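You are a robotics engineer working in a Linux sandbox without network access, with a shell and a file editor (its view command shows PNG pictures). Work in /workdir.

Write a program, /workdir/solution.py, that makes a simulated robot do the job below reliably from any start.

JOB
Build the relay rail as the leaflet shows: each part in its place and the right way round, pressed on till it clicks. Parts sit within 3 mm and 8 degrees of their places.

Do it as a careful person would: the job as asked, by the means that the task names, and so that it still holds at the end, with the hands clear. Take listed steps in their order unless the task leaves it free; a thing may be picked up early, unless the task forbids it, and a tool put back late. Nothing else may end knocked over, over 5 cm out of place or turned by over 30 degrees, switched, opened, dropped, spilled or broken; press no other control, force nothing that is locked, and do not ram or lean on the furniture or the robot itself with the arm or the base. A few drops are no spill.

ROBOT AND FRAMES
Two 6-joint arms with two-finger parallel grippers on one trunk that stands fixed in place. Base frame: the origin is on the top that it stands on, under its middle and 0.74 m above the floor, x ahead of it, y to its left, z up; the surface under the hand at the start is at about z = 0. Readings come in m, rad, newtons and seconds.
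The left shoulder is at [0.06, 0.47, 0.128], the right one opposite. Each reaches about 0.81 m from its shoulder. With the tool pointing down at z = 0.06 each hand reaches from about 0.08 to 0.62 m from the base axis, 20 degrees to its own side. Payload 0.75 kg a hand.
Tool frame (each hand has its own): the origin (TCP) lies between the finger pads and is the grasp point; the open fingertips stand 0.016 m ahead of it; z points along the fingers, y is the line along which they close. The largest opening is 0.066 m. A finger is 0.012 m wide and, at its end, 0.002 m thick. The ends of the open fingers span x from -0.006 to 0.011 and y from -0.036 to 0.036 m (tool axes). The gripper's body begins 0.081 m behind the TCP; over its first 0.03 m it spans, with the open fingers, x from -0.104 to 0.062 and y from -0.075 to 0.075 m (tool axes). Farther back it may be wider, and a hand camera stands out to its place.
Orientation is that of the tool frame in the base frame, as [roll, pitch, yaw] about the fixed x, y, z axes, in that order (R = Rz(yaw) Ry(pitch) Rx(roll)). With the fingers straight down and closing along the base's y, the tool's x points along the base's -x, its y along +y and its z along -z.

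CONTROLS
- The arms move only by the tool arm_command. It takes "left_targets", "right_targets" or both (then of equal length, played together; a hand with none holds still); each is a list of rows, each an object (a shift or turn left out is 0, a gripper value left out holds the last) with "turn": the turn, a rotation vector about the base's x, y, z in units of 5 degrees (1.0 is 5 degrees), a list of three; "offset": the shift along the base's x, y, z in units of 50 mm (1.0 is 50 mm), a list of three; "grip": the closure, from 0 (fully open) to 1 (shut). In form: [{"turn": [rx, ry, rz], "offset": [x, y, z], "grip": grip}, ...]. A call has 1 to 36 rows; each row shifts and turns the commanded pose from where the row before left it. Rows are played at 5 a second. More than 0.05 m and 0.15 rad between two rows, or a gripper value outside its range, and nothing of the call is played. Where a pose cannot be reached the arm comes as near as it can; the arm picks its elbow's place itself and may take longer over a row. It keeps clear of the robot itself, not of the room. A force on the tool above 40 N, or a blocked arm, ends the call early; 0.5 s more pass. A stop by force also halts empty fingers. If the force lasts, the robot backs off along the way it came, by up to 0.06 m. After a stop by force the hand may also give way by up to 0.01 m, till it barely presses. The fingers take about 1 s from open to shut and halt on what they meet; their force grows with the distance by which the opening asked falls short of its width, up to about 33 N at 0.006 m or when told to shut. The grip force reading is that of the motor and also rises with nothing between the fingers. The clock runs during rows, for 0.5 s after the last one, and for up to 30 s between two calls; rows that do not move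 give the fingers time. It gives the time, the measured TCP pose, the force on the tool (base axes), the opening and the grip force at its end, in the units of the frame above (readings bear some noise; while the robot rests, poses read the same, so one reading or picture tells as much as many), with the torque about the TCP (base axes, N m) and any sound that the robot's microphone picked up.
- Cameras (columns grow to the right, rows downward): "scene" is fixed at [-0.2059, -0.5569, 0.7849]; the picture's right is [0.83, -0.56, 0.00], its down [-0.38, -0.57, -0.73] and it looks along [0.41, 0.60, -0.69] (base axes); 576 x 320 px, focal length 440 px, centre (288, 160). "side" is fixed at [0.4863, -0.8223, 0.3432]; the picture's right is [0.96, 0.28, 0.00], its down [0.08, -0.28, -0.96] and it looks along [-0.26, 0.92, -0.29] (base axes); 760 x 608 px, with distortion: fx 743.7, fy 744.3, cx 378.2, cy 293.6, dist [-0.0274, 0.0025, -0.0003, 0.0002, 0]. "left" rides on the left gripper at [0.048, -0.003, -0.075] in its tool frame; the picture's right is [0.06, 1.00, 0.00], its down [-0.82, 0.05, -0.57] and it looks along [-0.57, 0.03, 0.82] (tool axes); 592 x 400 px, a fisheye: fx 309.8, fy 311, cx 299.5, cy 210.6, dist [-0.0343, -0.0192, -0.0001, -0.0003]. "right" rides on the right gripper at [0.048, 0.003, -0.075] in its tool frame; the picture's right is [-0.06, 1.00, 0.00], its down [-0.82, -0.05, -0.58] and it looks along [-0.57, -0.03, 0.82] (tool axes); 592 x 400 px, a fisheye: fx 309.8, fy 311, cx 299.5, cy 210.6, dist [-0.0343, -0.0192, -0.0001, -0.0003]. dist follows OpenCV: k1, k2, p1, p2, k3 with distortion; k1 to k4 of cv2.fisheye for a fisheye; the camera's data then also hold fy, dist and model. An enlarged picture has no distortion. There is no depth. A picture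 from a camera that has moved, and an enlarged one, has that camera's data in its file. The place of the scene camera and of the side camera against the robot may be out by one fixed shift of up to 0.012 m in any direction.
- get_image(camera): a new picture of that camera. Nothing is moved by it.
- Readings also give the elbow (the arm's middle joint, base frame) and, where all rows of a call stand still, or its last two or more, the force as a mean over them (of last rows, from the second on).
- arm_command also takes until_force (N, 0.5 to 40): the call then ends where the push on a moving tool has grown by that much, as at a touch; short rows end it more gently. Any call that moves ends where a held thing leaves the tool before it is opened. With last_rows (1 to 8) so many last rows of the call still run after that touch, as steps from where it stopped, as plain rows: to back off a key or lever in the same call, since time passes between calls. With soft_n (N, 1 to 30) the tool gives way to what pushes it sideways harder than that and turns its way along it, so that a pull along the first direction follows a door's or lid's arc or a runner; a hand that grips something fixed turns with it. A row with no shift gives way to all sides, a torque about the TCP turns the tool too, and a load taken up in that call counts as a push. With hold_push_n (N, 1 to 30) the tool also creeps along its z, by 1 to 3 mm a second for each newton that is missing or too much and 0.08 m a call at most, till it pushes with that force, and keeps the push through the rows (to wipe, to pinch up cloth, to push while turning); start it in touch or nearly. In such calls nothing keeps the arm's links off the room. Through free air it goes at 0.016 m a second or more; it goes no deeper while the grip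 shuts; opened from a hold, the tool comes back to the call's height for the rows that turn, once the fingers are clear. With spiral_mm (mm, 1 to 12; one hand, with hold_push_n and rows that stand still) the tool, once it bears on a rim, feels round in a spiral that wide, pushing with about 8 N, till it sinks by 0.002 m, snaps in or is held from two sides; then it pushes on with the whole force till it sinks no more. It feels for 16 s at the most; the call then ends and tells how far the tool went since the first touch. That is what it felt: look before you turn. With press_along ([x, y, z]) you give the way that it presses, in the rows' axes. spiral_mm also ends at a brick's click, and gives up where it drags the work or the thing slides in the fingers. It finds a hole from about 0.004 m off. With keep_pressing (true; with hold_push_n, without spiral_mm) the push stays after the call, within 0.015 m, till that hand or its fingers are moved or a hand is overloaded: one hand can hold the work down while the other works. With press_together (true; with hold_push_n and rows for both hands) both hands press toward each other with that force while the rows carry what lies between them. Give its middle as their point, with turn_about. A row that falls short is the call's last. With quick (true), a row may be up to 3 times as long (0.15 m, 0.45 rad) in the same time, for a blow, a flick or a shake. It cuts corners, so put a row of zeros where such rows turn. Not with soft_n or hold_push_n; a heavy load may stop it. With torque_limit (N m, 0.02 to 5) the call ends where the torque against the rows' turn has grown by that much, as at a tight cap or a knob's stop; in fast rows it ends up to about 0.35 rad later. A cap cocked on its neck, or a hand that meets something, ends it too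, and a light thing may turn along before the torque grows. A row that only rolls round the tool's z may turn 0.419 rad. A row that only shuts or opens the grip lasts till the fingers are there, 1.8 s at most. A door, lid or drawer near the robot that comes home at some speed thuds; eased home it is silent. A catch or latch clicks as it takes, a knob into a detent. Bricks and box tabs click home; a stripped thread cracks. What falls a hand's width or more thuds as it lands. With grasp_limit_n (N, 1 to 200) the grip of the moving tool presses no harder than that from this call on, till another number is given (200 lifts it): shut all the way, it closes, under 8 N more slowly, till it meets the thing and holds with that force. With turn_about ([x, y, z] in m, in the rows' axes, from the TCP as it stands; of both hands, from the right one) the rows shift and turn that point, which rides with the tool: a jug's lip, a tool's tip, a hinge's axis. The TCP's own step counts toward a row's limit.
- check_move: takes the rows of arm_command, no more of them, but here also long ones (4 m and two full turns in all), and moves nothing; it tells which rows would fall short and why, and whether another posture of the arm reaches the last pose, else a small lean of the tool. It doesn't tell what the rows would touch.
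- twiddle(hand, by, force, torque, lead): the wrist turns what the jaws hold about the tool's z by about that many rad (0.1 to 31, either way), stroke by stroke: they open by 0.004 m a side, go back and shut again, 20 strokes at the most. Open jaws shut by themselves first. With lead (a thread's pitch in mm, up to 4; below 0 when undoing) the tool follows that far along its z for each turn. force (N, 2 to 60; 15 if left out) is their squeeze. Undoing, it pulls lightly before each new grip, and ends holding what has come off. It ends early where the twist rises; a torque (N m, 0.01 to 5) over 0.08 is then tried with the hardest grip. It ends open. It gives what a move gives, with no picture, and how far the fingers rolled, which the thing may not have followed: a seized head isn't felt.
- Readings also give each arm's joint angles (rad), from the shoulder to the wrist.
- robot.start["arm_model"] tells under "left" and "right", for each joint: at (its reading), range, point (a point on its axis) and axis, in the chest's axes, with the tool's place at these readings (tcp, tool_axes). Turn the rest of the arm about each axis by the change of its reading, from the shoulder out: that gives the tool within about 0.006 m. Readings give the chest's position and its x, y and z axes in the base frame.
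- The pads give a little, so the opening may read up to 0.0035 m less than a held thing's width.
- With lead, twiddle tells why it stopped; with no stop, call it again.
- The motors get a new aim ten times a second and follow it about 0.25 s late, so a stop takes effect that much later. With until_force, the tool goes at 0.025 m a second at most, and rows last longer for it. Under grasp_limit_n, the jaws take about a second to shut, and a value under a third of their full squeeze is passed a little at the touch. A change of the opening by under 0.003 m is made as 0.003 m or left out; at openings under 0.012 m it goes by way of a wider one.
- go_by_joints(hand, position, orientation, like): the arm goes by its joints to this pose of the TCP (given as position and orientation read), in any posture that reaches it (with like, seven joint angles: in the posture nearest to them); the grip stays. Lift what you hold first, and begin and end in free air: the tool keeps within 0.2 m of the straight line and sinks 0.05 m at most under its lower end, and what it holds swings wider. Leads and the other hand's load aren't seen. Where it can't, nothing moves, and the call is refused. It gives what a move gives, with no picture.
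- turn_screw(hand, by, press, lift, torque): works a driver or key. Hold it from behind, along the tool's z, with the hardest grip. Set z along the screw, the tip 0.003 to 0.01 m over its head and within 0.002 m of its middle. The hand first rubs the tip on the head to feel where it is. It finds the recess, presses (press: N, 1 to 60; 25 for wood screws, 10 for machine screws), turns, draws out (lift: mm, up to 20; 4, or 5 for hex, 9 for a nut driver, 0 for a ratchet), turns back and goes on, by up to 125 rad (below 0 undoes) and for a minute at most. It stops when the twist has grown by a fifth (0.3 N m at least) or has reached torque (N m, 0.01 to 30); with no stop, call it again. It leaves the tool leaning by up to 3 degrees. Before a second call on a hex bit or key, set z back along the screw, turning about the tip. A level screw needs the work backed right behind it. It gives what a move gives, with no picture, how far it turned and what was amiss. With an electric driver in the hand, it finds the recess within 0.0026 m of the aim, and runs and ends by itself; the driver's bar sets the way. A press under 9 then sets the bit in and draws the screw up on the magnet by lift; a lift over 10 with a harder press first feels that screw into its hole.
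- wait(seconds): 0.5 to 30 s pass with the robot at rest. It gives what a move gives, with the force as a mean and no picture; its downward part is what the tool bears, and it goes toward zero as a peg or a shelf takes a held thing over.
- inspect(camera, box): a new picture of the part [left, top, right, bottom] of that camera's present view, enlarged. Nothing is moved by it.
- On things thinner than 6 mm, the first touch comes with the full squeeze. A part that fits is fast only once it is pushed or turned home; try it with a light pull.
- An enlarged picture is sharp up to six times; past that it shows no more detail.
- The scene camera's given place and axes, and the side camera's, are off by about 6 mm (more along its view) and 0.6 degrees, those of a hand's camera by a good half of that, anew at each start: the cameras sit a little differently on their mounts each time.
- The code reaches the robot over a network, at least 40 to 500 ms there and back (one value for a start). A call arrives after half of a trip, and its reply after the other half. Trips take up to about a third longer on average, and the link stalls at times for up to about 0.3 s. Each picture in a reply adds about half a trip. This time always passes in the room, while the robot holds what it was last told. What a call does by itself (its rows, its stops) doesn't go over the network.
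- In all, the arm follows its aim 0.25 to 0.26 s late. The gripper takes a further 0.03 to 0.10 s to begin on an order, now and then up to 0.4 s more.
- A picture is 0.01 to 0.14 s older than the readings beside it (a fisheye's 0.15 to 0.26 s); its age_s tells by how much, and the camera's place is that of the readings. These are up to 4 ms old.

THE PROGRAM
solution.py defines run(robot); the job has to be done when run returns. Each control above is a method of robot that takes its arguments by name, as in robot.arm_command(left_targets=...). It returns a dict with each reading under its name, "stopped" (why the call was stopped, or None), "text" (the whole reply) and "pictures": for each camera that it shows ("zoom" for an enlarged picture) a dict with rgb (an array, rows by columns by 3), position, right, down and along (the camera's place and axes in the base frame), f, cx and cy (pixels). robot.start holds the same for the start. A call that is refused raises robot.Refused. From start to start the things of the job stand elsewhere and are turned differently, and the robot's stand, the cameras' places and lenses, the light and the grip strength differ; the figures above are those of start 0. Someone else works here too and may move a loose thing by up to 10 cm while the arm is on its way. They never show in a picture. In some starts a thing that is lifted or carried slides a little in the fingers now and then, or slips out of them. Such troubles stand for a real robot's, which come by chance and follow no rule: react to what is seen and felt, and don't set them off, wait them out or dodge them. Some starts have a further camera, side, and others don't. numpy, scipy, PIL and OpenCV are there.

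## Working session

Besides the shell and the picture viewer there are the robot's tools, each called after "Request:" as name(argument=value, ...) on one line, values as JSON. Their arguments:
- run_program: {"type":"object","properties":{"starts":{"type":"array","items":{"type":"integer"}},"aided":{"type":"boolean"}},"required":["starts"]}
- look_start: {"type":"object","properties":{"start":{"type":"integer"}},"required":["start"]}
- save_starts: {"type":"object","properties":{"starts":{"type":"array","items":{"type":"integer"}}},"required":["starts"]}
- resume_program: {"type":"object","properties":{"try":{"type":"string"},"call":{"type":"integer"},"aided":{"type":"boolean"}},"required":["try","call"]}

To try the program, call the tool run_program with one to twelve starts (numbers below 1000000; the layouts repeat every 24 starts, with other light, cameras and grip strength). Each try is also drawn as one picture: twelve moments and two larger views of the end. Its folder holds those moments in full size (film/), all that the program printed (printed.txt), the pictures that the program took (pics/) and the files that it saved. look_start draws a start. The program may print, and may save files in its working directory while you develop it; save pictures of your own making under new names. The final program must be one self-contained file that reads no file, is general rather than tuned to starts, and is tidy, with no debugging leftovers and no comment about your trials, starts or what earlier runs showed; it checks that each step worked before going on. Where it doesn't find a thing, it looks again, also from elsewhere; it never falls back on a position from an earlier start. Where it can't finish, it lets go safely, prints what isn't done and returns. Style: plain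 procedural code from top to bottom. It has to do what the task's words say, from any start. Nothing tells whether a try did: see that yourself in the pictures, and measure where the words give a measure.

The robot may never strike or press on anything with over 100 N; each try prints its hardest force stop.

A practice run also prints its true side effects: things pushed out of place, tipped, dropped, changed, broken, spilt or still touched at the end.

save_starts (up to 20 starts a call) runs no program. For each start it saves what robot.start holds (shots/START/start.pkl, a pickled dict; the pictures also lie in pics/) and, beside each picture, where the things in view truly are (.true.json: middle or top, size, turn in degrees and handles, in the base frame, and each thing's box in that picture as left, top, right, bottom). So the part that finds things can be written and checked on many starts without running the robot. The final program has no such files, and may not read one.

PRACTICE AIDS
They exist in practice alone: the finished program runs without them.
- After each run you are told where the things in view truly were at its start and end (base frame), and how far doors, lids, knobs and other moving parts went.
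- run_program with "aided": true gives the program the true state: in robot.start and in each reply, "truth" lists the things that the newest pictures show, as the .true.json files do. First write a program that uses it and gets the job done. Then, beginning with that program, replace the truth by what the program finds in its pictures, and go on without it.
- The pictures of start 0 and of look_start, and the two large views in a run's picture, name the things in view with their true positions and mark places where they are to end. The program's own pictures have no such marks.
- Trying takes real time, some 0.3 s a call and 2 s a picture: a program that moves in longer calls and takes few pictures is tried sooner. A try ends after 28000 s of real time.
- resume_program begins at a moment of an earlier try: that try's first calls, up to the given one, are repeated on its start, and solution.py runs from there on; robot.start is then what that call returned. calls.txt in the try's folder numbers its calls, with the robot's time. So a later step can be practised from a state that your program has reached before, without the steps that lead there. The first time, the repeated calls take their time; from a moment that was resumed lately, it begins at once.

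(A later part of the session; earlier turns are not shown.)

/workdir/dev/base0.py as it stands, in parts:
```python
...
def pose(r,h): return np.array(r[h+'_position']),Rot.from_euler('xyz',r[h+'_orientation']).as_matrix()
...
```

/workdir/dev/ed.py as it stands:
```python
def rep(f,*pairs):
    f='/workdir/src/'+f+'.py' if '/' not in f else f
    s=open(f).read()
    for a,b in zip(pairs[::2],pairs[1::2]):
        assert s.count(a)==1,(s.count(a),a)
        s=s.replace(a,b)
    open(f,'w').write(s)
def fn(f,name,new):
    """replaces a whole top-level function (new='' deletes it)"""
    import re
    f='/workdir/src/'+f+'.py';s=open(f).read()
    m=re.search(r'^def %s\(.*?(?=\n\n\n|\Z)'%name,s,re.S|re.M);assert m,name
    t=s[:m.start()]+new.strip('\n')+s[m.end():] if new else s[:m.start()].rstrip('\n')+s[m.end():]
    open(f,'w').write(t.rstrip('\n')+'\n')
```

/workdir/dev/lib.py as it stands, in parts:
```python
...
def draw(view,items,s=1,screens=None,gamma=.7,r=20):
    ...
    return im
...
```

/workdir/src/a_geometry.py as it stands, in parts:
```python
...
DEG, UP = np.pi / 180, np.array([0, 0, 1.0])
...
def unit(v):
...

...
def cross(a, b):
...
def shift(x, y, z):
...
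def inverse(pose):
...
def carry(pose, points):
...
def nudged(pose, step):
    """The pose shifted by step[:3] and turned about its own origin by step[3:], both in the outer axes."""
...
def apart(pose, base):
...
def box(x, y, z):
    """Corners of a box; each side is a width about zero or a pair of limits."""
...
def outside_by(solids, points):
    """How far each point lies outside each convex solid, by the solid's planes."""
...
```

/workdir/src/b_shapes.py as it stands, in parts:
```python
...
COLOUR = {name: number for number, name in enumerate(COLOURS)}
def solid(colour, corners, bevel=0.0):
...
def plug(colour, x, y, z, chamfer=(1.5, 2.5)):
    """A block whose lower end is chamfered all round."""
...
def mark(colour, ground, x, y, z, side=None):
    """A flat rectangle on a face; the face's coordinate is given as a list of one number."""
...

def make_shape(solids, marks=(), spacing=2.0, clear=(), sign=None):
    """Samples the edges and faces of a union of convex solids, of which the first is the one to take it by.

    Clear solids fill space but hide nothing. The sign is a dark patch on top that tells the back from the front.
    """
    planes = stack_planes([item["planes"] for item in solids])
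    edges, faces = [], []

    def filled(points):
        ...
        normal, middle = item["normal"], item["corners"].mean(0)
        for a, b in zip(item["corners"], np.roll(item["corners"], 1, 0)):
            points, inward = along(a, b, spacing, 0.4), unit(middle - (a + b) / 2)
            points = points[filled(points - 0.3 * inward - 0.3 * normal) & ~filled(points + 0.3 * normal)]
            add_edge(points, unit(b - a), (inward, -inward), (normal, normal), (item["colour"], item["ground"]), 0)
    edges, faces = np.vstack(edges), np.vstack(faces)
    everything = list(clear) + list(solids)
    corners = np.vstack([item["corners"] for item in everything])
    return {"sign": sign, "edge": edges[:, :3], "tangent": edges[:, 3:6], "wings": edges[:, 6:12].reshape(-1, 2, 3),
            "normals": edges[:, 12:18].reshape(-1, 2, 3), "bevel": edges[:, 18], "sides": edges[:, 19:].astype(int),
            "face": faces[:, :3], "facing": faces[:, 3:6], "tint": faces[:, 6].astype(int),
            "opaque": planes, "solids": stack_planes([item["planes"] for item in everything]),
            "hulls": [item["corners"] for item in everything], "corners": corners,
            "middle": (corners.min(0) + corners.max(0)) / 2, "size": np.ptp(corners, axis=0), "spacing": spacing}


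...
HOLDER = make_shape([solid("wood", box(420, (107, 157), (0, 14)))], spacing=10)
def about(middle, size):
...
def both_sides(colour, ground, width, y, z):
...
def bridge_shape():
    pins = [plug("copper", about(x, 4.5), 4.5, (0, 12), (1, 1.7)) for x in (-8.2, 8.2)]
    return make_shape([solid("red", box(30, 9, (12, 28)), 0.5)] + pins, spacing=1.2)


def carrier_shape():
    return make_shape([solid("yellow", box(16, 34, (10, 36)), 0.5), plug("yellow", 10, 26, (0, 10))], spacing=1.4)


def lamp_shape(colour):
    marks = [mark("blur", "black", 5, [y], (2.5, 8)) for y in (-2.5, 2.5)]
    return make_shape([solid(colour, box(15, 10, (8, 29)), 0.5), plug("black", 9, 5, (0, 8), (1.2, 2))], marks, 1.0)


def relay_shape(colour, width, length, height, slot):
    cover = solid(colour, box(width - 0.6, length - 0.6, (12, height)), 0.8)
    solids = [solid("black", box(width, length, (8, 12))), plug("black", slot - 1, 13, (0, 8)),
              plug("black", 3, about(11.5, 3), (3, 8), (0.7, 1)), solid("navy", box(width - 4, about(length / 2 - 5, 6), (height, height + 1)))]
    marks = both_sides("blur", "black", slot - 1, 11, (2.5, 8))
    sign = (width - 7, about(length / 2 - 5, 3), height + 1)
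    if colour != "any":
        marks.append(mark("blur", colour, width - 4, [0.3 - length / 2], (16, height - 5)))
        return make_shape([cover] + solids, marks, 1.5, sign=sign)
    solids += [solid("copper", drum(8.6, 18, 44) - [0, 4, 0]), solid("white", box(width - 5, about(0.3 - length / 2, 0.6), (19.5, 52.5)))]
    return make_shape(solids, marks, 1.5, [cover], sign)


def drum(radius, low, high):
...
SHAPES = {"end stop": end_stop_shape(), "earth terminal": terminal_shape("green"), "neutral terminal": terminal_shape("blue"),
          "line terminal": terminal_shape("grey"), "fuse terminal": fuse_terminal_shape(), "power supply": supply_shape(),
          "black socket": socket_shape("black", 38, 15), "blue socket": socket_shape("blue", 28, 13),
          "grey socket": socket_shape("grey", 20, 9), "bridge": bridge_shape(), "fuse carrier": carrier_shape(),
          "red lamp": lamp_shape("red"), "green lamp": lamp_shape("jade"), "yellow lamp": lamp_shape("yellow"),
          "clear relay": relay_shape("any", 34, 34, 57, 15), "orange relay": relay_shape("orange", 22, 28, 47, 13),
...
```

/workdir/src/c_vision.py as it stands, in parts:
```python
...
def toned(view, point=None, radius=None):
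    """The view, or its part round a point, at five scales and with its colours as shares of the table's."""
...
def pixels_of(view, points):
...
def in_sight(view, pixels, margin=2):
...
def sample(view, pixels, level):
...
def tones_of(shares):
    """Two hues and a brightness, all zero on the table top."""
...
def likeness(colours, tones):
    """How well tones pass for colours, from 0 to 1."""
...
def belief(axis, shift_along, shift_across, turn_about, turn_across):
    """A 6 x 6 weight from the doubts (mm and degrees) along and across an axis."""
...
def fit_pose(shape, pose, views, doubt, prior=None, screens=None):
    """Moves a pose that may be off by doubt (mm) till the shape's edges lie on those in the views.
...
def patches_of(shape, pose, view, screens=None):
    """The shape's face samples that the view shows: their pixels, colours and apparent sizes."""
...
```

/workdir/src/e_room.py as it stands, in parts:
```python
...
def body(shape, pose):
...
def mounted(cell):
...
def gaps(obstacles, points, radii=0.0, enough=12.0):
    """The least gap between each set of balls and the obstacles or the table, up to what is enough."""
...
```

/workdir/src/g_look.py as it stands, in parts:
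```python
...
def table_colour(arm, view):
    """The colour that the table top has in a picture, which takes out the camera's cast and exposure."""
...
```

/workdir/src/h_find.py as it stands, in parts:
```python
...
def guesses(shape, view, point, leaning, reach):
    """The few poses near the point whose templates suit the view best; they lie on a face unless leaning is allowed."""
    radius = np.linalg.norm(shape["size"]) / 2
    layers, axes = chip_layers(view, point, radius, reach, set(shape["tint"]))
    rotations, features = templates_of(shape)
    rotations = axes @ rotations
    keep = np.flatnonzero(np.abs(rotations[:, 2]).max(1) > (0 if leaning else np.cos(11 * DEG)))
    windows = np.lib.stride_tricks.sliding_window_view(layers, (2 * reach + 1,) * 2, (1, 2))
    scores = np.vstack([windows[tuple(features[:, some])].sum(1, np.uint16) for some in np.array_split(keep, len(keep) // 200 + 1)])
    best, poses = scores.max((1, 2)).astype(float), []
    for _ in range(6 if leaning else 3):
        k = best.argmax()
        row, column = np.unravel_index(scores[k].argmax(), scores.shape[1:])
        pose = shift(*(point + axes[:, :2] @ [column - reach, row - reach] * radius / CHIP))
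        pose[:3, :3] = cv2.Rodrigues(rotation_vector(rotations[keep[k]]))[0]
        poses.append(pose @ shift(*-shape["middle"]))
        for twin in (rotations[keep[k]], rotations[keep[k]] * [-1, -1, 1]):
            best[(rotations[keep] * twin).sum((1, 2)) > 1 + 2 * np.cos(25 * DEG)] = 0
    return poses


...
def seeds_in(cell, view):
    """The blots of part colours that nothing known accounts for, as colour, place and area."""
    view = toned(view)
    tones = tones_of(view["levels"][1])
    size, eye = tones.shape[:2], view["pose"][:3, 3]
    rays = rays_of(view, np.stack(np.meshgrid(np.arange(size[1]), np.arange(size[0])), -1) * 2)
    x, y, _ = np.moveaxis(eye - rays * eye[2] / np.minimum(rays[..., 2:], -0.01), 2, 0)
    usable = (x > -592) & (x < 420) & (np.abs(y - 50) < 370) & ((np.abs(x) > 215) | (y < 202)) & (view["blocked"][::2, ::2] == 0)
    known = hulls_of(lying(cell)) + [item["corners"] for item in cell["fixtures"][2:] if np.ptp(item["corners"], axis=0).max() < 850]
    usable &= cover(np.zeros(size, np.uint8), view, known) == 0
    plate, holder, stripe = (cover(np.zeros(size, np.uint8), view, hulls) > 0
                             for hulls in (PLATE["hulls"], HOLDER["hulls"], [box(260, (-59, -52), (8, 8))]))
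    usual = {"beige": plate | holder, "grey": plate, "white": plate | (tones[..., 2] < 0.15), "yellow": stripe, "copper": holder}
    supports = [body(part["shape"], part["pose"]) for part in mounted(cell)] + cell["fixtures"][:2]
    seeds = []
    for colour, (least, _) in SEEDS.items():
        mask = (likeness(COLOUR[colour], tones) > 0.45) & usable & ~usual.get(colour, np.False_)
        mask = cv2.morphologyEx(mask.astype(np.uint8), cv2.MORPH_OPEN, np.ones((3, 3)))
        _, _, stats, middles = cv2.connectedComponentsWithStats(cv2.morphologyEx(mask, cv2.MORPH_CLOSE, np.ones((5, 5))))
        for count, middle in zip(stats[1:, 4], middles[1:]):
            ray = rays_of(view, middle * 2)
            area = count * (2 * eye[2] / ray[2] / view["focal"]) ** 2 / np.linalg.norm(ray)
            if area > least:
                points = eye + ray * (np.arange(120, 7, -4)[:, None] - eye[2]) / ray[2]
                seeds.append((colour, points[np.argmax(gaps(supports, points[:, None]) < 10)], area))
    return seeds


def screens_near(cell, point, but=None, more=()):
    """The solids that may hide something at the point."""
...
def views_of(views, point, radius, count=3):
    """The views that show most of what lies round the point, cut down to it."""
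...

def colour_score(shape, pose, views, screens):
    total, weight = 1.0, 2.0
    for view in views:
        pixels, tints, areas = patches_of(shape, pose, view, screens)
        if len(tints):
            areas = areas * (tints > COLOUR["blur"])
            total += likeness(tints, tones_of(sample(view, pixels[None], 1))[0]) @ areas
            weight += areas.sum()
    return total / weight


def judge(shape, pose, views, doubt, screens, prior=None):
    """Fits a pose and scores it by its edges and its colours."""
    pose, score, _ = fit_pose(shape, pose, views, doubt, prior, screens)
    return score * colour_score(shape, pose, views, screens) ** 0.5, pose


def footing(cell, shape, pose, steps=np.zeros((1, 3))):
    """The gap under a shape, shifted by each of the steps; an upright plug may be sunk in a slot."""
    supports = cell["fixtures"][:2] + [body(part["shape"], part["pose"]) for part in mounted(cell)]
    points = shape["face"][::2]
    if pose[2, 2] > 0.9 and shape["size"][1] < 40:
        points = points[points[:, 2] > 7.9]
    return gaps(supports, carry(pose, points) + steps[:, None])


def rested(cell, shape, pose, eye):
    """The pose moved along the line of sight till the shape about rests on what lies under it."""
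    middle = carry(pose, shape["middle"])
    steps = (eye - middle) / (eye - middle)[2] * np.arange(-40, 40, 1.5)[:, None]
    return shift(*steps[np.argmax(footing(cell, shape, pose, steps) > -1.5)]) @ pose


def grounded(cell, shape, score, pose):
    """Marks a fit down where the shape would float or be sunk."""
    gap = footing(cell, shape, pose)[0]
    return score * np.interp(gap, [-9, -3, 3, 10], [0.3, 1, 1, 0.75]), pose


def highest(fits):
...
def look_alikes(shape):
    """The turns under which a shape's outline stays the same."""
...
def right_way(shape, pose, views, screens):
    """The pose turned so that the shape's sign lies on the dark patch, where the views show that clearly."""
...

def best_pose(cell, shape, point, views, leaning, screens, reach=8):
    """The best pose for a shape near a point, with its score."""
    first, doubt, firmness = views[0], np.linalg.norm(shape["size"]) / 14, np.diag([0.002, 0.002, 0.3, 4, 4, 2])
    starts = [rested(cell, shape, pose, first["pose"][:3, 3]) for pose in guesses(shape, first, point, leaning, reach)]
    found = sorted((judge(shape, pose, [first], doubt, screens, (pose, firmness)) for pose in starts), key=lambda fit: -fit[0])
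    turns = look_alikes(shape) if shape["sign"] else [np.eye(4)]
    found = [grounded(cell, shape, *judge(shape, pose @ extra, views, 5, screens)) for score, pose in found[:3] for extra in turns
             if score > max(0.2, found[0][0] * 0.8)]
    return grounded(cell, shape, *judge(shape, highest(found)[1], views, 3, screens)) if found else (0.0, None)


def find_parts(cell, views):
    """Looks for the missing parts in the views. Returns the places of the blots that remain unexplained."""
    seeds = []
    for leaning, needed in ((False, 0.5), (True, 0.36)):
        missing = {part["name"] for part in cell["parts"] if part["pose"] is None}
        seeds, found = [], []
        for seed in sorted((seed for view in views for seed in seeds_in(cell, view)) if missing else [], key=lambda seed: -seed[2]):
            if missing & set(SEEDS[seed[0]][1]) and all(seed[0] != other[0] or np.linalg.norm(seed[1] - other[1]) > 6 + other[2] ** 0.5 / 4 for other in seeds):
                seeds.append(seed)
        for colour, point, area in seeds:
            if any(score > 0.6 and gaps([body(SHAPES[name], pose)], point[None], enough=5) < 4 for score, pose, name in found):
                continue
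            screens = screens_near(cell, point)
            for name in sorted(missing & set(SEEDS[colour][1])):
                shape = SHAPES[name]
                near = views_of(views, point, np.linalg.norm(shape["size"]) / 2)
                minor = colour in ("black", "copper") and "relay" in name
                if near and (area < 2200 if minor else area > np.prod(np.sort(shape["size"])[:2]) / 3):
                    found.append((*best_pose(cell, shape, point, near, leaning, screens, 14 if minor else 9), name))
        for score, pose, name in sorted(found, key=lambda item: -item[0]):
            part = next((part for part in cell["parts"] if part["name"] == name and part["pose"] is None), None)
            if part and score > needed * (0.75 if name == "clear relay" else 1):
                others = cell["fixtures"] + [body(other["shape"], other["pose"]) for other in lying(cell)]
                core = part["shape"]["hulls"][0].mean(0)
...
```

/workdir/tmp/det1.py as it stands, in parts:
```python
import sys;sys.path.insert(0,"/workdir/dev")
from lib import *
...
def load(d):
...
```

View /workdir/tmp/m.png

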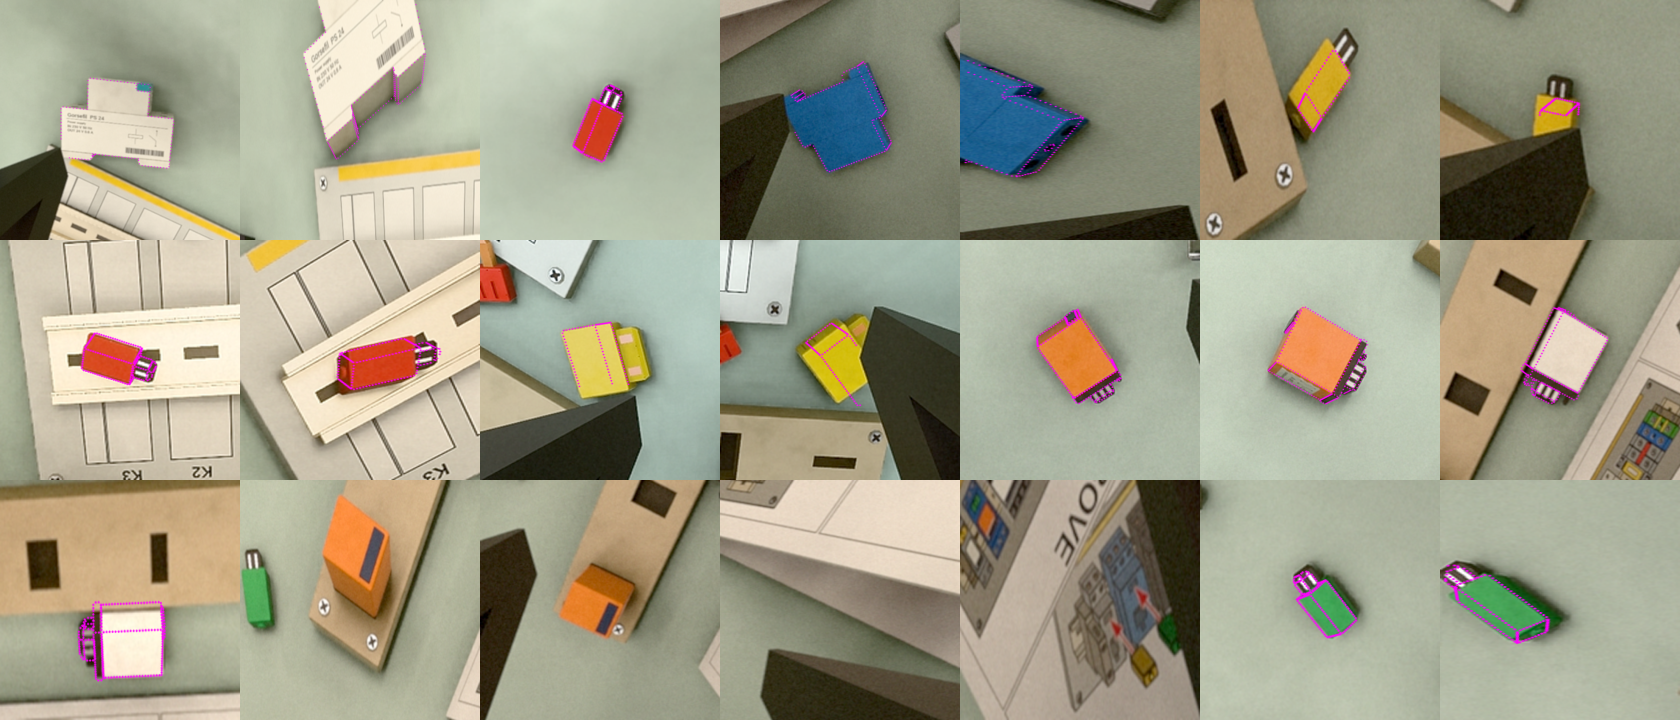

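```bash
cd /workdir && cat > tmp/e.py <<'E'
import sys;sys.path.insert(0,'/workdir/dev')
from ed import *
fn('h_find','grounded','''
def levelled(shape, pose):
    """The pose tipped about the shape's middle onto the nearest face."""
    upward = pose[:3, np.abs(pose[2, :3]).argmax()]
    axis = cross(upward * np.sign(upward[2]), UP)
    middle = shift(*shape["middle"])
    return nudged(pose @ middle, np.r_[0, 0, 0, unit(axis) * np.arcsin(np.linalg.norm(axis))]) @ inverse(middle)


def grounded(cell, shape, screens, score, pose):
    """Marks a fit down where the shape would float, be sunk, or lean, above all with nothing to lean on."""
    if apart(levelled(shape, pose), pose)[1] > 2 * DEG:
        score *= 0.94 if screens is not None and outside_by(screens, carry(pose, shape["face"][::2])).min() < 3 else 0.75
    return score * np.interp(footing(cell, shape, pose)[0], [-9, -3, 3, 10], [0.3, 1, 1, 0.75]), pose


def laid(cell, shape, pose, views, doubt, screens):
    """The better of two fits, a free one and one that lies on a face."""
    free = judge(shape, pose, views, doubt, screens, (pose, belief(UP, 6, 50, 90, 40)))
    flat = rested(cell, shape, levelled(shape, free[1]), views[0]["pose"][:3, 3])
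    fits = [free, judge(shape, flat, views, 4, screens, (flat, belief(UP, 1.5, 50, 90, 0.2)))]
    return highest(grounded(cell, shape, screens, *fit) for fit in fits)
''')
fn('h_find','best_pose','''
def best_pose(cell, shape, point, views, leaning, screens, reach=8):
    """The best pose for a shape near a point, with its score."""
    first, doubt = views[0], np.linalg.norm(shape["size"]) / 14
    starts = [rested(cell, shape, pose, first["pose"][:3, 3]) for pose in guesses(shape, first, point, leaning, reach)]
    found = sorted((judge(shape, pose, [first], doubt, screens, (pose, belief(UP, 3, 50, 90, 20))) for pose in starts), key=lambda fit: -fit[0])
    turns = look_alikes(shape) if shape["sign"] else [np.eye(4)]
    found = [laid(cell, shape, pose @ extra, views, 5, screens) for score, pose in found[:4] for extra in turns
             if score > max(0.2, found[0][0] * 0.75)]
    return highest(found) if found else (0.0, None)
''')
rep('h_find','np.arange(-40, 40, 1.5)','np.arange(-40, 50, 1.0)','footing(cell, shape, pose, steps) > -1.5','footing(cell, shape, pose, steps) > -1',
'''    best, poses = scores.max((1, 2)).astype(float), []
    for _ in range(6 if leaning else 3):
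        k = best.argmax()''','''    best, poses = scores.max((1, 2)).astype(float), []
    for number in range(8 if leaning else 4):
        k = (best * (flat[keep] | (number > 3))).argmax()''',
'''    keep = np.flatnonzero(np.abs(rotations[:, 2]).max(1) > (0 if leaning else np.cos(11 * DEG)))
''','''    flat = np.abs(rotations[:, 2]).max(1) > np.cos(11 * DEG)
    keep = np.flatnonzero(flat | leaning)
''',
'''as colour, place and area."""
    view = toned(view)
    tones = tones_of(view["levels"][1])''','''as colour, place, area and view."""
    tones = tones_of(toned(view)["levels"][1])''','< 10)], area))','< 10)], area, view))',
'for colour, point, area in seeds:','for colour, point, area, view in seeds:',
'''                near = views_of(views, point, np.linalg.norm(shape["size"]) / 2)
''','''                radius = np.linalg.norm(shape["size"]) / 2
                near = views_of([view], point, radius)
''','''                    found.append((*best_pose(''','''                    near += views_of([other for other in views if other is not view], point, radius, 2)
                    found.append((*best_pose(''',
'''if part and score > needed * (0.75 if name == "clear relay" else 1):''','''if part and score > needed:''',
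'''    return score * colour_score(shape, pose, views, screens) ** 0.5, pose''','''    return score * colour_score(shape, pose, views, screens) ** 0.5 / shape["crispness"], pose''')
rep('b_shapes','return {"sign": sign,','return {"sign": sign, "crispness": 0.8 if clear else 1.0,')
E
python tmp/e.py && (python tmp/det1.py runs/013_start{0,1,13} > tmp/o1.txt & python tmp/det1.py runs/013_start{15,28,31} > tmp/o2.txt; wait; cat tmp/o1.txt tmp/o2.txt)
```

```text
013_start0 26s 140 endsto:0.65, earter:0.78, neuter:0.73, linter:0.89 z-2.0, fuster:0.81, powsup:0.83, blasoc:0.66, blusoc:0.83, gresoc:0.73 z-2.2, bri:0.45, fuscar:0.63 z5.9, redlam:0.50, grelam:0.53 z7.5, yellam:0.51 z9.3, clerel:0.54 tilt16, orarel:0.53, whirel:0.60 z1.2 tilt12, endsto:0.63, linter:0.72 | false [(0.36, 'fuse terminal', [264.0, 42.0, -2.0]), (0.35, 'red lamp', [10.0, -90.0, -10.0]), (0.32, 'yellow lamp', [-47.0, 37.0, -3.0])]
013_start1 38s 158 endsto:0.73, earter:0.78, neuter:0.77, linter:0.75, fuster:0.76, powsup:0.70(OFF 14), blasoc:0.69, blusoc:0.75, gresoc:0.66, bri:0.65, fuscar:0.69, redlam:0.58, grelam:0.53 z7.5, yellam:0.51, clerel:0.52 tilt11, orarel:0.47, whirel:0.58 z1.6 tilt13, endsto:0.64, linter:0.73 | false [(0.51, 'red lamp', [-306.0, 65.0, -11.0]), (0.38, 'clear relay', [76.0, -133.0, 18.0]), (0.36, 'clear relay', [-609.0, 360.0, -9.0])]
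013_start13 33s 151 endsto:0.73, earter:0.64, neuter:0.76, linter:0.75, fuster:0.80 z-1.6, powsup:0.81, blasoc:0.77, blusoc:0.84, gresoc:0.77, bri:0.51, fuscar:0.64 tilt13, redlam:0.51 z8.6, grelam:0.56 z1.5 tilt32, yellam:0.47, clerel:0.62 tilt15, orarel:0.57, whirel:0.65, endsto:0.66, linter:0.67 | false [(0.45, 'white relay', [126.0, 101.0, 28.0]), (0.43, 'white relay', [145.0, -202.0, -9.0]), (0.43, 'red lamp', [-170.0, -36.0, -10.0])]
013_start15 40s 191 endsto:0.53, earter:0.55, neuter:0.85, linter:0.58, fuster:0.83, powsup:0.77 z-1.3, blasoc:0.75, blusoc:0.84, gresoc:0.69, bri:0.61 tilt16, fuscar:0.51 z-6.0, redlam:0.53, grelam:0.47 z2.2 tilt14, yellam:0.53, clerel:0.65 tilt19, orarel:0.41, whirel:0.64 z8.3, endsto:0.52, linter:0.54 | false [(0.43, 'neutral terminal', [104.0, -224.0, 55.0]), (0.39, 'red lamp', [-117.0, 75.0, -9.0]), (0.37, 'clear relay', [-558.0, -179.0, -5.0])]
013_start28 54s 180 endsto:0.77, earter:0.72, neuter:0.82, linter:0.79 z-1.3, fuster:0.82, powsup:0.80, blasoc:0.74 z-2.2, blusoc:0.75, gresoc:0.66, bri:0.66, fuscar:0.53 z-1.2, redlam:0.61 z1.4, grelam:0.55, yellam:0.66 z-8.4, clerel:0.45 z-2.2 tilt39, orarel:MISSING(0.34), whirel:0.65, endsto:MISSING(0.77), linter:0.67 | false [(0.63, 'white relay', [194.0, 330.0, -6.0]), (0.58, 'clear relay', [226.0, 326.0, 16.0]), (0.58, 'clear relay', [226.0, 326.0, 16.0])]
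013_start31 17s 110 endsto:0.77, earter:0.74, neuter:0.73, linter:0.86 z-1.2, fuster:0.87, powsup:0.86, blasoc:0.79, blusoc:0.78, gresoc:0.71, bri:0.57, fuscar:0.60 z-1.9, redlam:0.55, grelam:0.48, yellam:0.63, clerel:0.57 z1.5 tilt15, orarel:0.57, whirel:0.62, endsto:0.66, linter:0.76 z-1.6 | false [(0.63, 'clear relay', [-605.0, 302.0, 13.0]), (0.39, 'neutral terminal', [308.0, 207.0, 30.0]), (0.35, 'clear relay', [12.0, -201.0, -9.0])]
```

```bash
cd /workdir && cat > tmp/e.py <<'E'
import sys;sys.path.insert(0,'/workdir/dev')
from ed import *
fn('h_find','footing','''
def footing(cell, shape, pose, steps=np.zeros((1, 3))):
    """The gap under a shape, shifted by each of the steps; an upright plug may be sunk in the holder or in a mounted part."""
    slotted = cell["fixtures"][1:2] + [body(part["shape"], part["pose"]) for part in mounted(cell)]
    points = carry(pose, shape["face"][::2]) + steps[:, None]
    sunk = (shape["face"][::2, 2] < shape["plug"] - 0.1) & (pose[2, 2] > 0.9)
    return np.minimum(gaps(slotted, points[:, ~sunk]), gaps(cell["fixtures"][:1], points))
''')
fn('h_find','colour_score','''
def colour_score(shape, pose, views, screens):
    """How well the colours in the views suit the shape, and how much of it they show, both from 0 to 1."""
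    total, weight = 1.0, 2.0
    for view in views:
        pixels, tints, areas = patches_of(shape, pose, view, screens)
        if len(tints):
            areas = areas * (tints > COLOUR["blur"])
            total += likeness(tints, tones_of(sample(view, pixels[None], 1))[0]) @ areas
            weight += areas.sum()
    return total / weight, min(1, 9 * weight / (shape["tint"] > COLOUR["blur"]).sum())
''')
rep('h_find','score * colour_score(shape, pose, views, screens) ** 0.5','score * np.prod(colour_score(shape, pose, views, screens)) ** 0.5',
'''                near = views_of([view], point, radius)
''','''                near = views_of([view], point, radius) + views_of([other for other in views if other is not view], point, radius, 2)
''','''                    near += views_of([other for other in views if other is not view], point, radius, 2)
''','')
rep('b_shapes','return {"sign": sign,','return {"sign": sign, "plug": plug_length,','clear=(), sign=None):','clear=(), sign=None, plug_length=0):',
'pins, spacing=1.2)','pins, spacing=1.2, plug_length=12)','spacing=1.4)','spacing=1.4, plug_length=10)','marks, 1.0)','marks, 1.0, plug_length=8)','1.5, sign=sign)','1.5, sign=sign, plug_length=8)','[cover], sign)','[cover], sign, 8)')
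E
python tmp/e.py; cat > tmp/meas1.py <<'E'
import sys;sys.path.insert(0,"/workdir/tmp")
from det1 import *
import lib
ims=[]
for st in (28,31):
    d='runs/013_start%d'%st;cell,V,B=load(d);C=pickle.load(open(d+'/survey.pkl','rb'))[2];F=pickle.load(open(d+'/found.pkl','rb'))
    groups={}
    for n,t,v in C:
        v['slack']=.6;v['table']=table_colour([a for a in cell['arms'] if a['name']==v['arm']][0],v);groups.setdefault(tuple(t),[]).append(v)
    for t,vs in groups.items():
        t=np.array(t);e=[999 if f[1] is None else np.linalg.norm(carry(f[1],SHAPES[f[0]]['middle'])-t) for f in F];name=F[int(np.argmin(e))][0] if min(e)<25 else ('orange relay' if t[2]>30 else 'end stop')
        S=SHAPES[name];views=[toned(v) for v in vs[1:3]];sc=screens_near(cell,t);t0=time.process_time()
        if not views: continue
        score,pose=best_pose(cell,S,t,views,True,sc,12)
        if pose is None: print(name,'none');continue
        W=[];lib.log=lambda *a:W.append(a[1]);p2=right_way(S,pose,views,sc)
        print(st,name,'%.2f'%score,'col %.2f %.2f'%colour_score(S,pose,views,sc),'gap %.1f'%footing(cell,S,pose)[0],'tilt %.1f'%(apart(levelled(S,pose),pose)[1]/DEG),W,'%.1fs'%(time.process_time()-t0))
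        if 'relay' in name or ('lamp' in name and st==28 and 'red' in name) or (name=='bridge' and st==28): ims+=[cv2.resize(draw(v,[(S,pose)],1,r=16)[110:480,110:480],(330,330),interpolation=cv2.INTER_AREA) for v in views]
ims+=[ims[0]*0]*(-len(ims)%6)
cv2.imwrite('tmp/m.png',np.vstack([np.hstack(ims[i:i+6]) for i in range(0,len(ims),6)])[...,::-1])
E
python tmp/meas1.py
```

```text
28 end stop 0.63 col 0.84 1.00 gap -0.4 tilt 0.0 [] 0.4s
28 earth terminal 0.65 col 0.94 1.00 gap -0.4 tilt 0.3 [] 0.4s
28 neutral terminal 0.80 col 0.99 1.00 gap -0.4 tilt 0.4 [] 0.4s
28 line terminal 0.65 col 0.97 1.00 gap -1.6 tilt 0.4 [] 0.5s
28 line terminal 0.63 col 0.92 1.00 gap -1.5 tilt 0.5 [] 0.3s
28 fuse terminal 0.81 col 1.00 1.00 gap 0.1 tilt 0.2 [] 0.4s
28 end stop 0.69 col 0.99 1.00 gap -0.6 tilt 0.2 [] 0.2s
28 bridge 0.63 col 0.93 1.00 gap -1.1 tilt 1.2 [] 0.4s
28 fuse carrier 0.46 col 0.90 1.00 gap -1.6 tilt 0.0 [] 0.5s
28 red lamp 0.52 col 0.95 1.00 gap -0.2 tilt 0.0 [] 0.5s
28 white relay 0.46 col 0.93 1.00 gap -1.7 tilt 0.0 [array([0., 0.])] 0.6s
28 orange relay 0.58 col 0.91 1.00 gap 3.8 tilt 0.2 [array([ 0.  , -1.29])] 0.6s
28 end stop 0.07 col 0.28 1.00 gap 1.9 tilt 27.1 [] 0.3s
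28 power supply 0.71 col 0.97 1.00 gap 0.2 tilt 0.1 [array([0., 0.])] 0.5s
28 black socket 0.68 col 0.98 1.00 gap -1.7 tilt 0.4 [array([ 0.  , -0.97])] 0.5s
28 blue socket 0.77 col 0.96 1.00 gap -1.0 tilt 0.3 [array([ 0.  , -2.25])] 0.5s
28 grey socket 0.46 col 0.89 1.00 gap -0.3 tilt 0.7 [array([ 0.  , -0.77])] 0.6s
28 green lamp 0.54 col 0.94 1.00 gap -0.9 tilt 0.0 [] 0.5s
28 yellow lamp 0.60 col 0.98 1.00 gap -0.1 tilt 0.0 [] 0.5s
31 end stop 0.72 col 0.97 1.00 gap -0.1 tilt 0.4 [] 0.3s
31 neutral terminal 0.80 col 0.98 1.00 gap 0.0 tilt 0.6 [] 0.3s
31 line terminal 0.46 col 0.87 1.00 gap -0.2 tilt 0.6 [] 0.3s
31 line terminal 0.62 col 0.98 1.00 gap -1.3 tilt 0.6 [] 0.3s
31 fuse terminal 0.66 col 1.00 1.00 gap 0.7 tilt 0.0 [] 0.3s
31 end stop 0.69 col 0.99 1.00 gap 0.8 tilt 0.6 [] 0.3s
31 bridge 0.69 col 0.96 1.00 gap -1.6 tilt 0.7 [] 0.3s
31 green lamp 0.47 col 0.97 1.00 gap 0.9 tilt 0.0 [] 0.3s
31 yellow lamp 0.60 col 0.97 1.00 gap -0.5 tilt 0.0 [] 0.3s
31 orange relay 0.47 col 0.94 1.00 gap 2.3 tilt 0.1 [array([ 0.  , -0.46])] 0.5s
31 white relay 0.48 col 0.95 1.00 gap 0.2 tilt 0.0 [array([0., 0.])] 0.4s
31 clear relay 0.49 col 0.76 1.00 gap 1.0 tilt 14.9 [array([ 0.  , -0.7 , -0.87, -0.83])] 1.3s
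31 earth terminal 0.76 col 0.94 1.00 gap -0.5 tilt 0.1 [] 0.3s
31 power supply 0.70 col 0.97 1.00 gap -0.4 tilt 0.2 [array([ 0.  , -0.75])] 0.4s
31 black socket 0.71 col 0.99 1.00 gap -0.3 tilt 0.2 [array([ 0.  , -1.06])] 0.4s
31 blue socket 0.78 col 0.97 1.00 gap -0.2 tilt 0.5 [array([ 0.  , -2.36])] 0.4s
31 grey socket 0.52 col 0.95 1.00 gap -0.7 tilt 0.3 [array([0., 0.])] 0.4s
31 fuse carrier 0.44 col 0.89 1.00 gap -0.7 tilt 1.5 [] 0.4s
31 red lamp 0.49 col 0.94 1.00 gap -0.2 tilt 0.0 [] 0.3s
```

View /workdir/tmp/m.png

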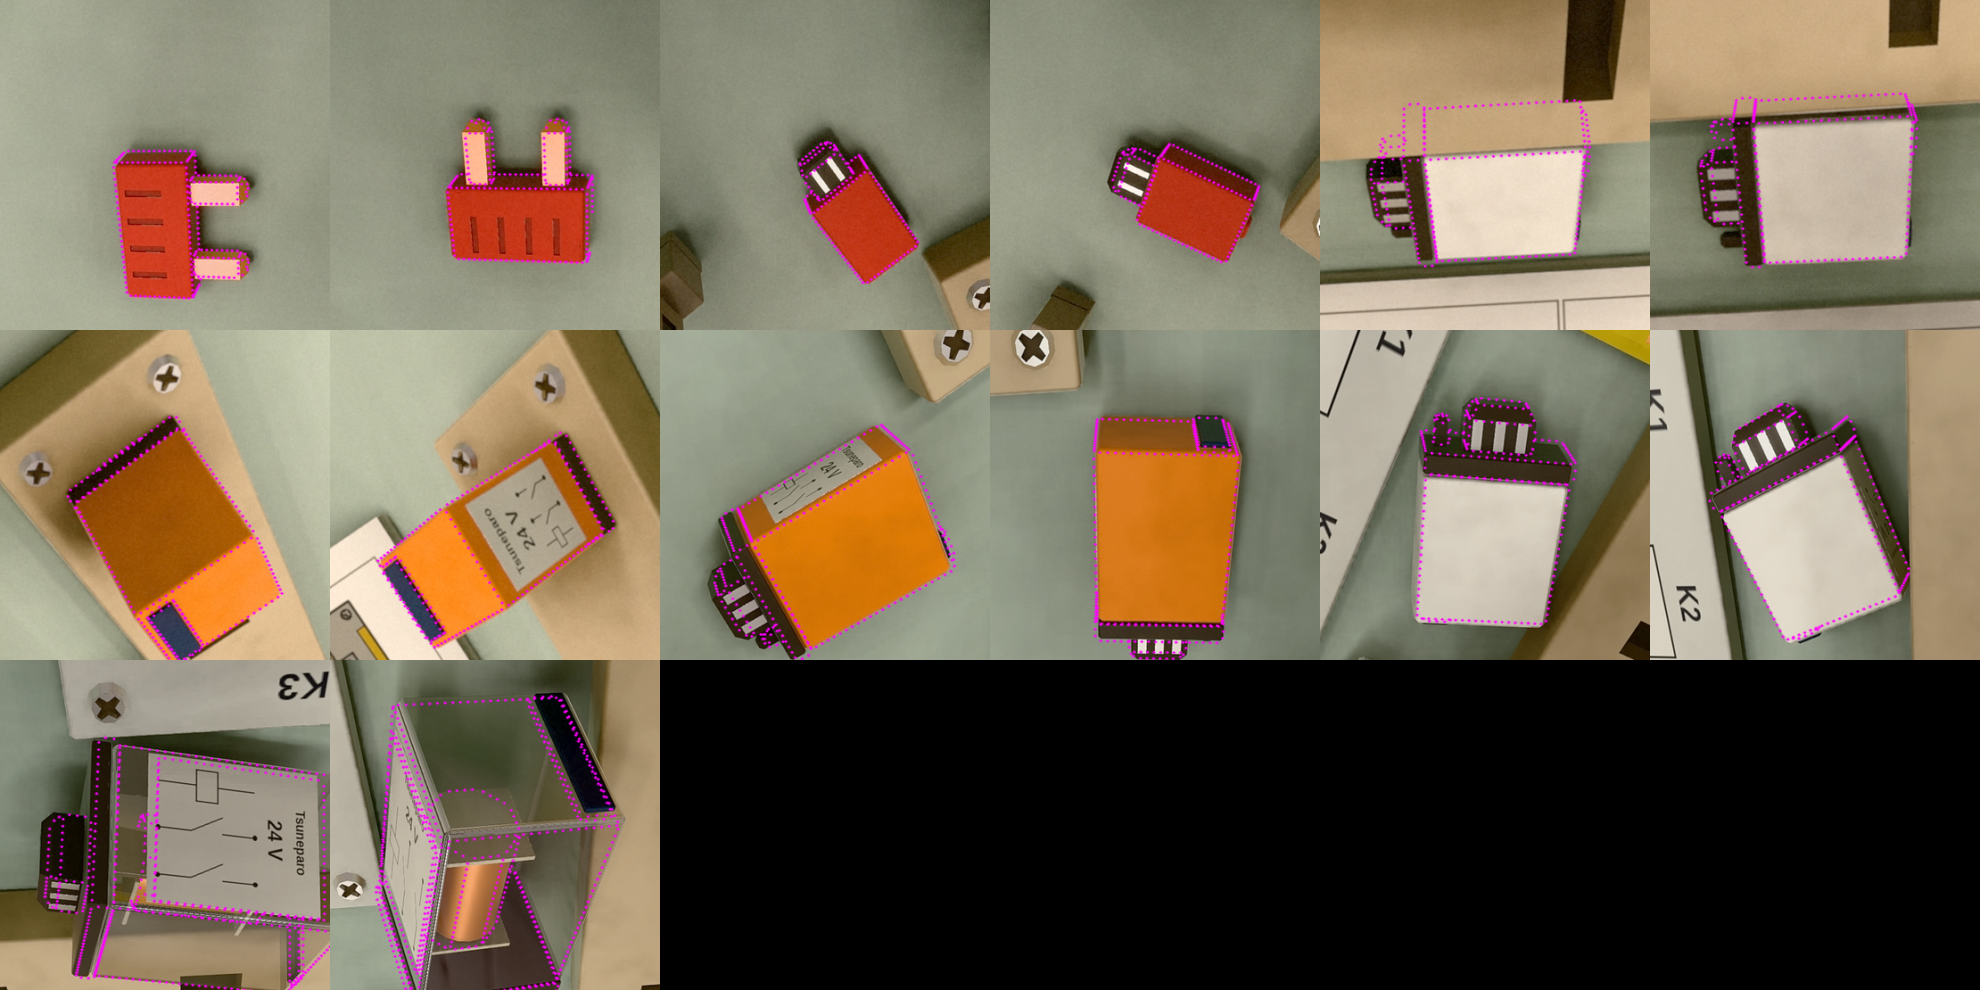

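```bash
cd /workdir && cat > tmp/dim4.py <<'E'
import sys;sys.path.insert(0,"/workdir/tmp")
from det1 import *
def relay(colour,w,l,h,sx,sy,base,inset,bev,pl,ky,sw,sy0,sl,*c):
    cover=solid(colour,box(w-inset,l-inset,(pl+base,pl+h)),bev)
    so=[solid("black",box(w,l,(pl,pl+base))),plug("black",sx,sy,(0,pl)),plug("black",3,about(ky,3),(3,pl),(0.7,1)),solid("navy",box(sw,about(sy0,sl),(pl+h,pl+h+.8)))]
    m=both_sides("blur","black",sx,11,(2.5,8))
    if colour!='any': return make_shape([cover]+so,m+[mark("blur",colour,w-4,[inset/2-l/2],(16,pl+h-5))],1.5)
    so+=[solid("copper",drum(c[0],c[1],c[2])-[0,c[3],0]),solid("white",box(c[4],about(inset/2-l/2,.6),(c[5],c[6])))]
    return make_shape(so,m,1.5,[cover])
def lamp(colour,w,l,h,pl,sx,sy,bev,cut,r): return make_shape([solid(colour,box(w,l,(pl,pl+h)),bev),plug("black",sx,sy,(0,pl),(cut,r))],[mark("blur","black",5,[y],(2.5,pl)) for y in(-sy/2,sy/2)],1.)
def bridge(colour,w,l,h,pl,s,x,cut,r): return make_shape([solid("red",box(w,l,(pl,pl+h)),.5)]+[plug("copper",about(k*x,s),s,(0,pl),(min(cut,s/2-.2),r)) for k in(-1,1)],spacing=1.2)
def carrier(colour,w,l,h,pl,sx,sy,bev): return make_shape([solid("yellow",box(w,l,(pl,pl+h)),bev),plug("yellow",sx,sy,(0,pl))],spacing=1.4)
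M={'orange relay':(relay,'orange',[22,28,39,12,13,4,.6,.8,8,11.5,18,9,6]),'white relay':(relay,'white',[15,30,35,8,13,4,.6,.8,8,11.5,11,10,6]),
'clear relay':(relay,'any',[34,34,49,14,13,4,.6,.8,8,11.5,30,12,6,8.6,18,40,4,29,19.5,52.5]),'red lamp':(lamp,'red',[15,10,21,8,9,5,.5,1.2,2]),'yellow lamp':(lamp,'yellow',[15,10,21,8,9,5,.5,1.2,2]),'bridge':(bridge,'red',[30,9,16,12,4.5,8.2,1,1.7]),'fuse carrier':(carrier,'',[16,34,26,10,10,26,.5])}
D={}
for st in (28,31):
    d='runs/013_start%d'%st;cell,V,B=load(d);C=pickle.load(open(d+'/survey.pkl','rb'))[2];F=pickle.load(open(d+'/found.pkl','rb'));groups={}
    for n,t,v in C:
        v['slack']=.5;v['table']=table_colour([a for a in cell['arms'] if a['name']==v['arm']][0],v);groups.setdefault(tuple(t),[]).append(v)
    for t,vs in groups.items():
        t=np.array(t);e=[999 if f[1] is None else np.linalg.norm(carry(f[1],SHAPES[f[0]]['middle'])-t) for f in F];name=F[int(np.argmin(e))][0] if min(e)<25 else ('orange relay' if t[2]>30 else 'clear relay')
        if name in sys.argv[1:]:
            S=SHAPES[name];views=[toned(v,t,45) for v in vs];sc=screens_near(cell,t);score,pose=best_pose(cell,S,t,views,True,sc,12)
            if score>.3: D.setdefault(name,[]).append([right_way(S,pose,views,sc),views,sc])
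    if 'bridge' in sys.argv:
        vs=[toned(v) for v in V if in_sight(v,pixels_of(v,HOLDER['edge'])).mean()>.3]
        print('holder',[(h,w,round(fit_pose(make_shape([solid("wood",box(420,about(132,w),(0,h)))],spacing=6),np.eye(4),vs,3,(np.eye(4),belief(UP,.1,3,.5,.05)))[1],2)) for h in (14,15,16,17,18) for w in (48,50,52)])
for name,sets in D.items():
    f,col,p=M[name];p=np.array(p,float)
    def ev(p):
        S=f(col,*p);R=[fit_pose(S,a,v,1.5,None,sc) for a,v,sc in sets];return np.mean([r[1] for r in R]),R
    s0,R=ev(p);first=s0
    for step in (1,.6,.3,.3):
        for k in range(len(p)):
            for sg in (1,-1):
                q=p.copy();q[k]+=sg*step*(.5 if p[k]<2.6 else 1)
                if q[k]<0: continue
                try: s,R2=ev(q)
                except Exception: continue
                if s>s0+.001:
                    p,s0,R=q,s,R2
                    for a,r in zip(sets,R): a[0]=r[0]
                    break
    S=f(col,*p);print(name,len(sets),'%.2f->%.2f'%(first,s0),p.round(1).tolist(),'z',[carry(a[0],S['corners'])[:,2].min().round(1) for a in sets],flush=True)
E
(python tmp/dim4.py 'orange relay' 'clear relay' 'red lamp' > tmp/o1.txt & python tmp/dim4.py 'white relay' bridge 'fuse carrier' 'yellow lamp' > tmp/o2.txt; wait; cat tmp/o1.txt tmp/o2.txt); python - <<'E'
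import pickle,collections
T=pickle.load(open('/workdir/tmp/truth.pkl','rb'));print(T[0])
for s,t in T:
    if ('lamp m' in t['name'] or 'bridge' in t['name'] or 'carrier' in t['name']) and t['centre'][2]>.017: print(s,t['name'],t['centre'],t.get('size'))
E
```

```text
red lamp 2 0.53->0.77 [14.6, 10.0, 21.6, 9.0, 9.0, 4.9, 0.4, 1.5, 2.0] z [np.float64(-0.2), np.float64(0.3)]
orange relay 2 0.54->0.66 [21.7, 27.7, 39.3, 12.0, 13.0, 4.3, 0.1, 0.6, 8.7, 11.2, 18.0, 9.0, 6.0] z [np.float64(8.4), np.float64(1.4)]
clear relay 2 0.43->0.55 [34.7, 34.0, 49.7, 14.0, 14.2, 3.7, 0.1, 1.3, 8.6, 11.5, 30.0, 12.0, 5.7, 7.6, 18.6, 39.4, 4.0, 30.0, 19.5, 53.5] z [np.float64(-0.5), np.float64(-0.9)]
holder [(14, 48, np.float64(0.83)), (14, 50, np.float64(0.51)), (14, 52, np.float64(0.43)), (15, 48, np.float64(0.84)), (15, 50, np.float64(0.53)), (15, 52, np.float64(0.45)), (16, 48, np.float64(0.8)), (16, 50, np.float64(0.53)), (16, 52, np.float64(0.46)), (17, 48, np.float64(0.71)), (17, 50, np.float64(0.52)), (17, 52, np.float64(0.45)), (18, 48, np.float64(0.62)), (18, 50, np.float64(0.49)), (18, 52, np.float64(0.43))]
holder [(14, 48, np.float64(0.79)), (14, 50, np.float64(0.46)), (14, 52, np.float64(0.44)), (15, 48, np.float64(0.82)), (15, 50, np.float64(0.48)), (15, 52, np.float64(0.48)), (16, 48, np.float64(0.79)), (16, 50, np.float64(0.52)), (16, 52, np.float64(0.5)), (17, 48, np.float64(0.72)), (17, 50, np.float64(0.53)), (17, 52, np.float64(0.5)), (18, 48, np.float64(0.63)), (18, 50, np.float64(0.51)), (18, 52, np.float64(0.48))]
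bridge 2 0.72->0.78 [29.7, 8.3, 15.7, 12.0, 4.5, 8.2, 0.7, 1.6] z [np.float64(0.7), np.float64(0.2)]
fuse carrier 2 0.55->0.66 [16.3, 33.4, 26.4, 11.0, 9.4, 26.0, 0.5] z [np.float64(-0.5), np.float64(-0.5)]
white relay 2 0.50->0.63 [15.0, 30.0, 36.3, 8.0, 14.0, 5.0, 0.6, 0.5, 8.0, 11.5, 8.8, 10.0, 6.0] z [np.float64(-1.6), np.float64(-1.2)]
yellow lamp 2 0.59->0.85 [14.7, 10.2, 21.7, 9.0, 9.0, 5.0, 0.6, 1.7, 2.0] z [np.float64(0.1), np.float64(-0.3)]
(0, {'name': 'end stop', 'centre': [0.198, 0.301, 0.021], 'size': [0.01, 0.052, 0.042], 'yaw': -95.0, 'tilt': 0, 'foot_top_z': [0.0, 0.042], 'box': [421, -22, 484, 41]})
```

```bash
cd /workdir && python - <<'E'
import pickle,collections
T=pickle.load(open('/workdir/tmp/truth.pkl','rb'));c=collections.Counter((t['name'],tuple(sorted(t['size']))) for s,t in T)
for k,v in sorted(c.items()):
    if v>3: print(k,v)
E
cat > tmp/t.py <<'E'
import sys;sys.path.insert(0,"/workdir/tmp")
from det1 import *
# orthographic rectification of the face plane of parts lying flat, with a mm grid
ims=[]
for st,want in ((31,('red lamp','fuse carrier','orange relay','white relay')),(28,('yellow lamp','bridge','clear relay','white relay'))):
    d='runs/013_start%d'%st;cell,V,B=load(d);C=pickle.load(open(d+'/survey.pkl','rb'))[2];F=pickle.load(open(d+'/found.pkl','rb'));groups={}
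    for n,t,v in C:
        v['slack']=.5;v['table']=table_colour([a for a in cell['arms'] if a['name']==v['arm']][0],v);groups.setdefault(tuple(t),[]).append(v)
    for t,vs in groups.items():
        t=np.array(t);e=[999 if f[1] is None else np.linalg.norm(carry(f[1],SHAPES[f[0]]['middle'])-t) for f in F];name=F[int(np.argmin(e))][0] if min(e)<25 else ('x' if t[2]>16 else 'clear relay')
        if name not in want: continue
        S=SHAPES[name];views=[toned(v) for v in vs];sc=screens_near(cell,t);score,pose=best_pose(cell,S,t,views,True,sc,12);pose=right_way(S,pose,views,sc)
        ax=np.abs(pose[2,:2]).argmax();sg=np.sign(pose[2,ax]);v=max(views,key=lambda v:unit(v['pose'][:3,3]-pose[:3,3])[2])
        k=14;u,w=np.meshgrid(np.arange(-18*k,18*k)/k,np.arange(-4*k,22*k)/k);P=np.zeros(u.shape+(3,));P[...,1-ax]=u;P[...,2]=w
        pl=np.ptp([h for h in S['hulls'] if h[:,2].min()==0][0],axis=0)[ax]/2;P[...,ax]=sg*np.where(w<S['plug']-2.5,pl,S['size'][ax]/2)
        im=cv2.remap((255*(v['rgb']/255)**.55).astype(np.uint8),pixels_of(v,carry(pose,P)).astype(np.float32),None,cv2.INTER_CUBIC)
        for a in range(-15,18,5):
            for b in range(-4,22): cv2.circle(im,((a+18)*k,(b+4)*k),2 if b%5==0 else 1,(0,255,255),-1)
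        for a in range(-18,18):
            for b in (0,5,10): cv2.circle(im,((a+18)*k,(b+4)*k),1,(0,255,255),-1)
        cv2.putText(im,name+' '+str(unit(carry(inverse(pose),v['pose'][:3,3])).round(2)),(5,15),0,.5,(255,255,255),1);ims.append(im)
ims+=[ims[0]*0]*(-len(ims)%4)
cv2.imwrite('tmp/m.png',np.vstack([np.hstack(ims[i:i+4]) for i in range(0,len(ims),4)])[...,::-1])
E
python tmp/t.py
```

```text
('earth terminal', (0.016, 0.056, 0.06)) 24
('end stop', (0.01, 0.042, 0.052)) 48
('fuse carrier', (0.016, 0.034, 0.036)) 24
('fuse terminal', (0.018, 0.046, 0.066)) 24
('lamp module', (0.01, 0.015, 0.03)) 72
('line terminal', (0.016, 0.056, 0.06)) 48
('neutral terminal', (0.016, 0.056, 0.06)) 24
('rail power supply', (0.036, 0.06, 0.084)) 24
('rail socket', (0.02, 0.032, 0.08)) 24
('rail socket', (0.028, 0.032, 0.08)) 24
('rail socket', (0.032, 0.038, 0.08)) 24
('terminal bridge', (0.009, 0.028, 0.03)) 24
```

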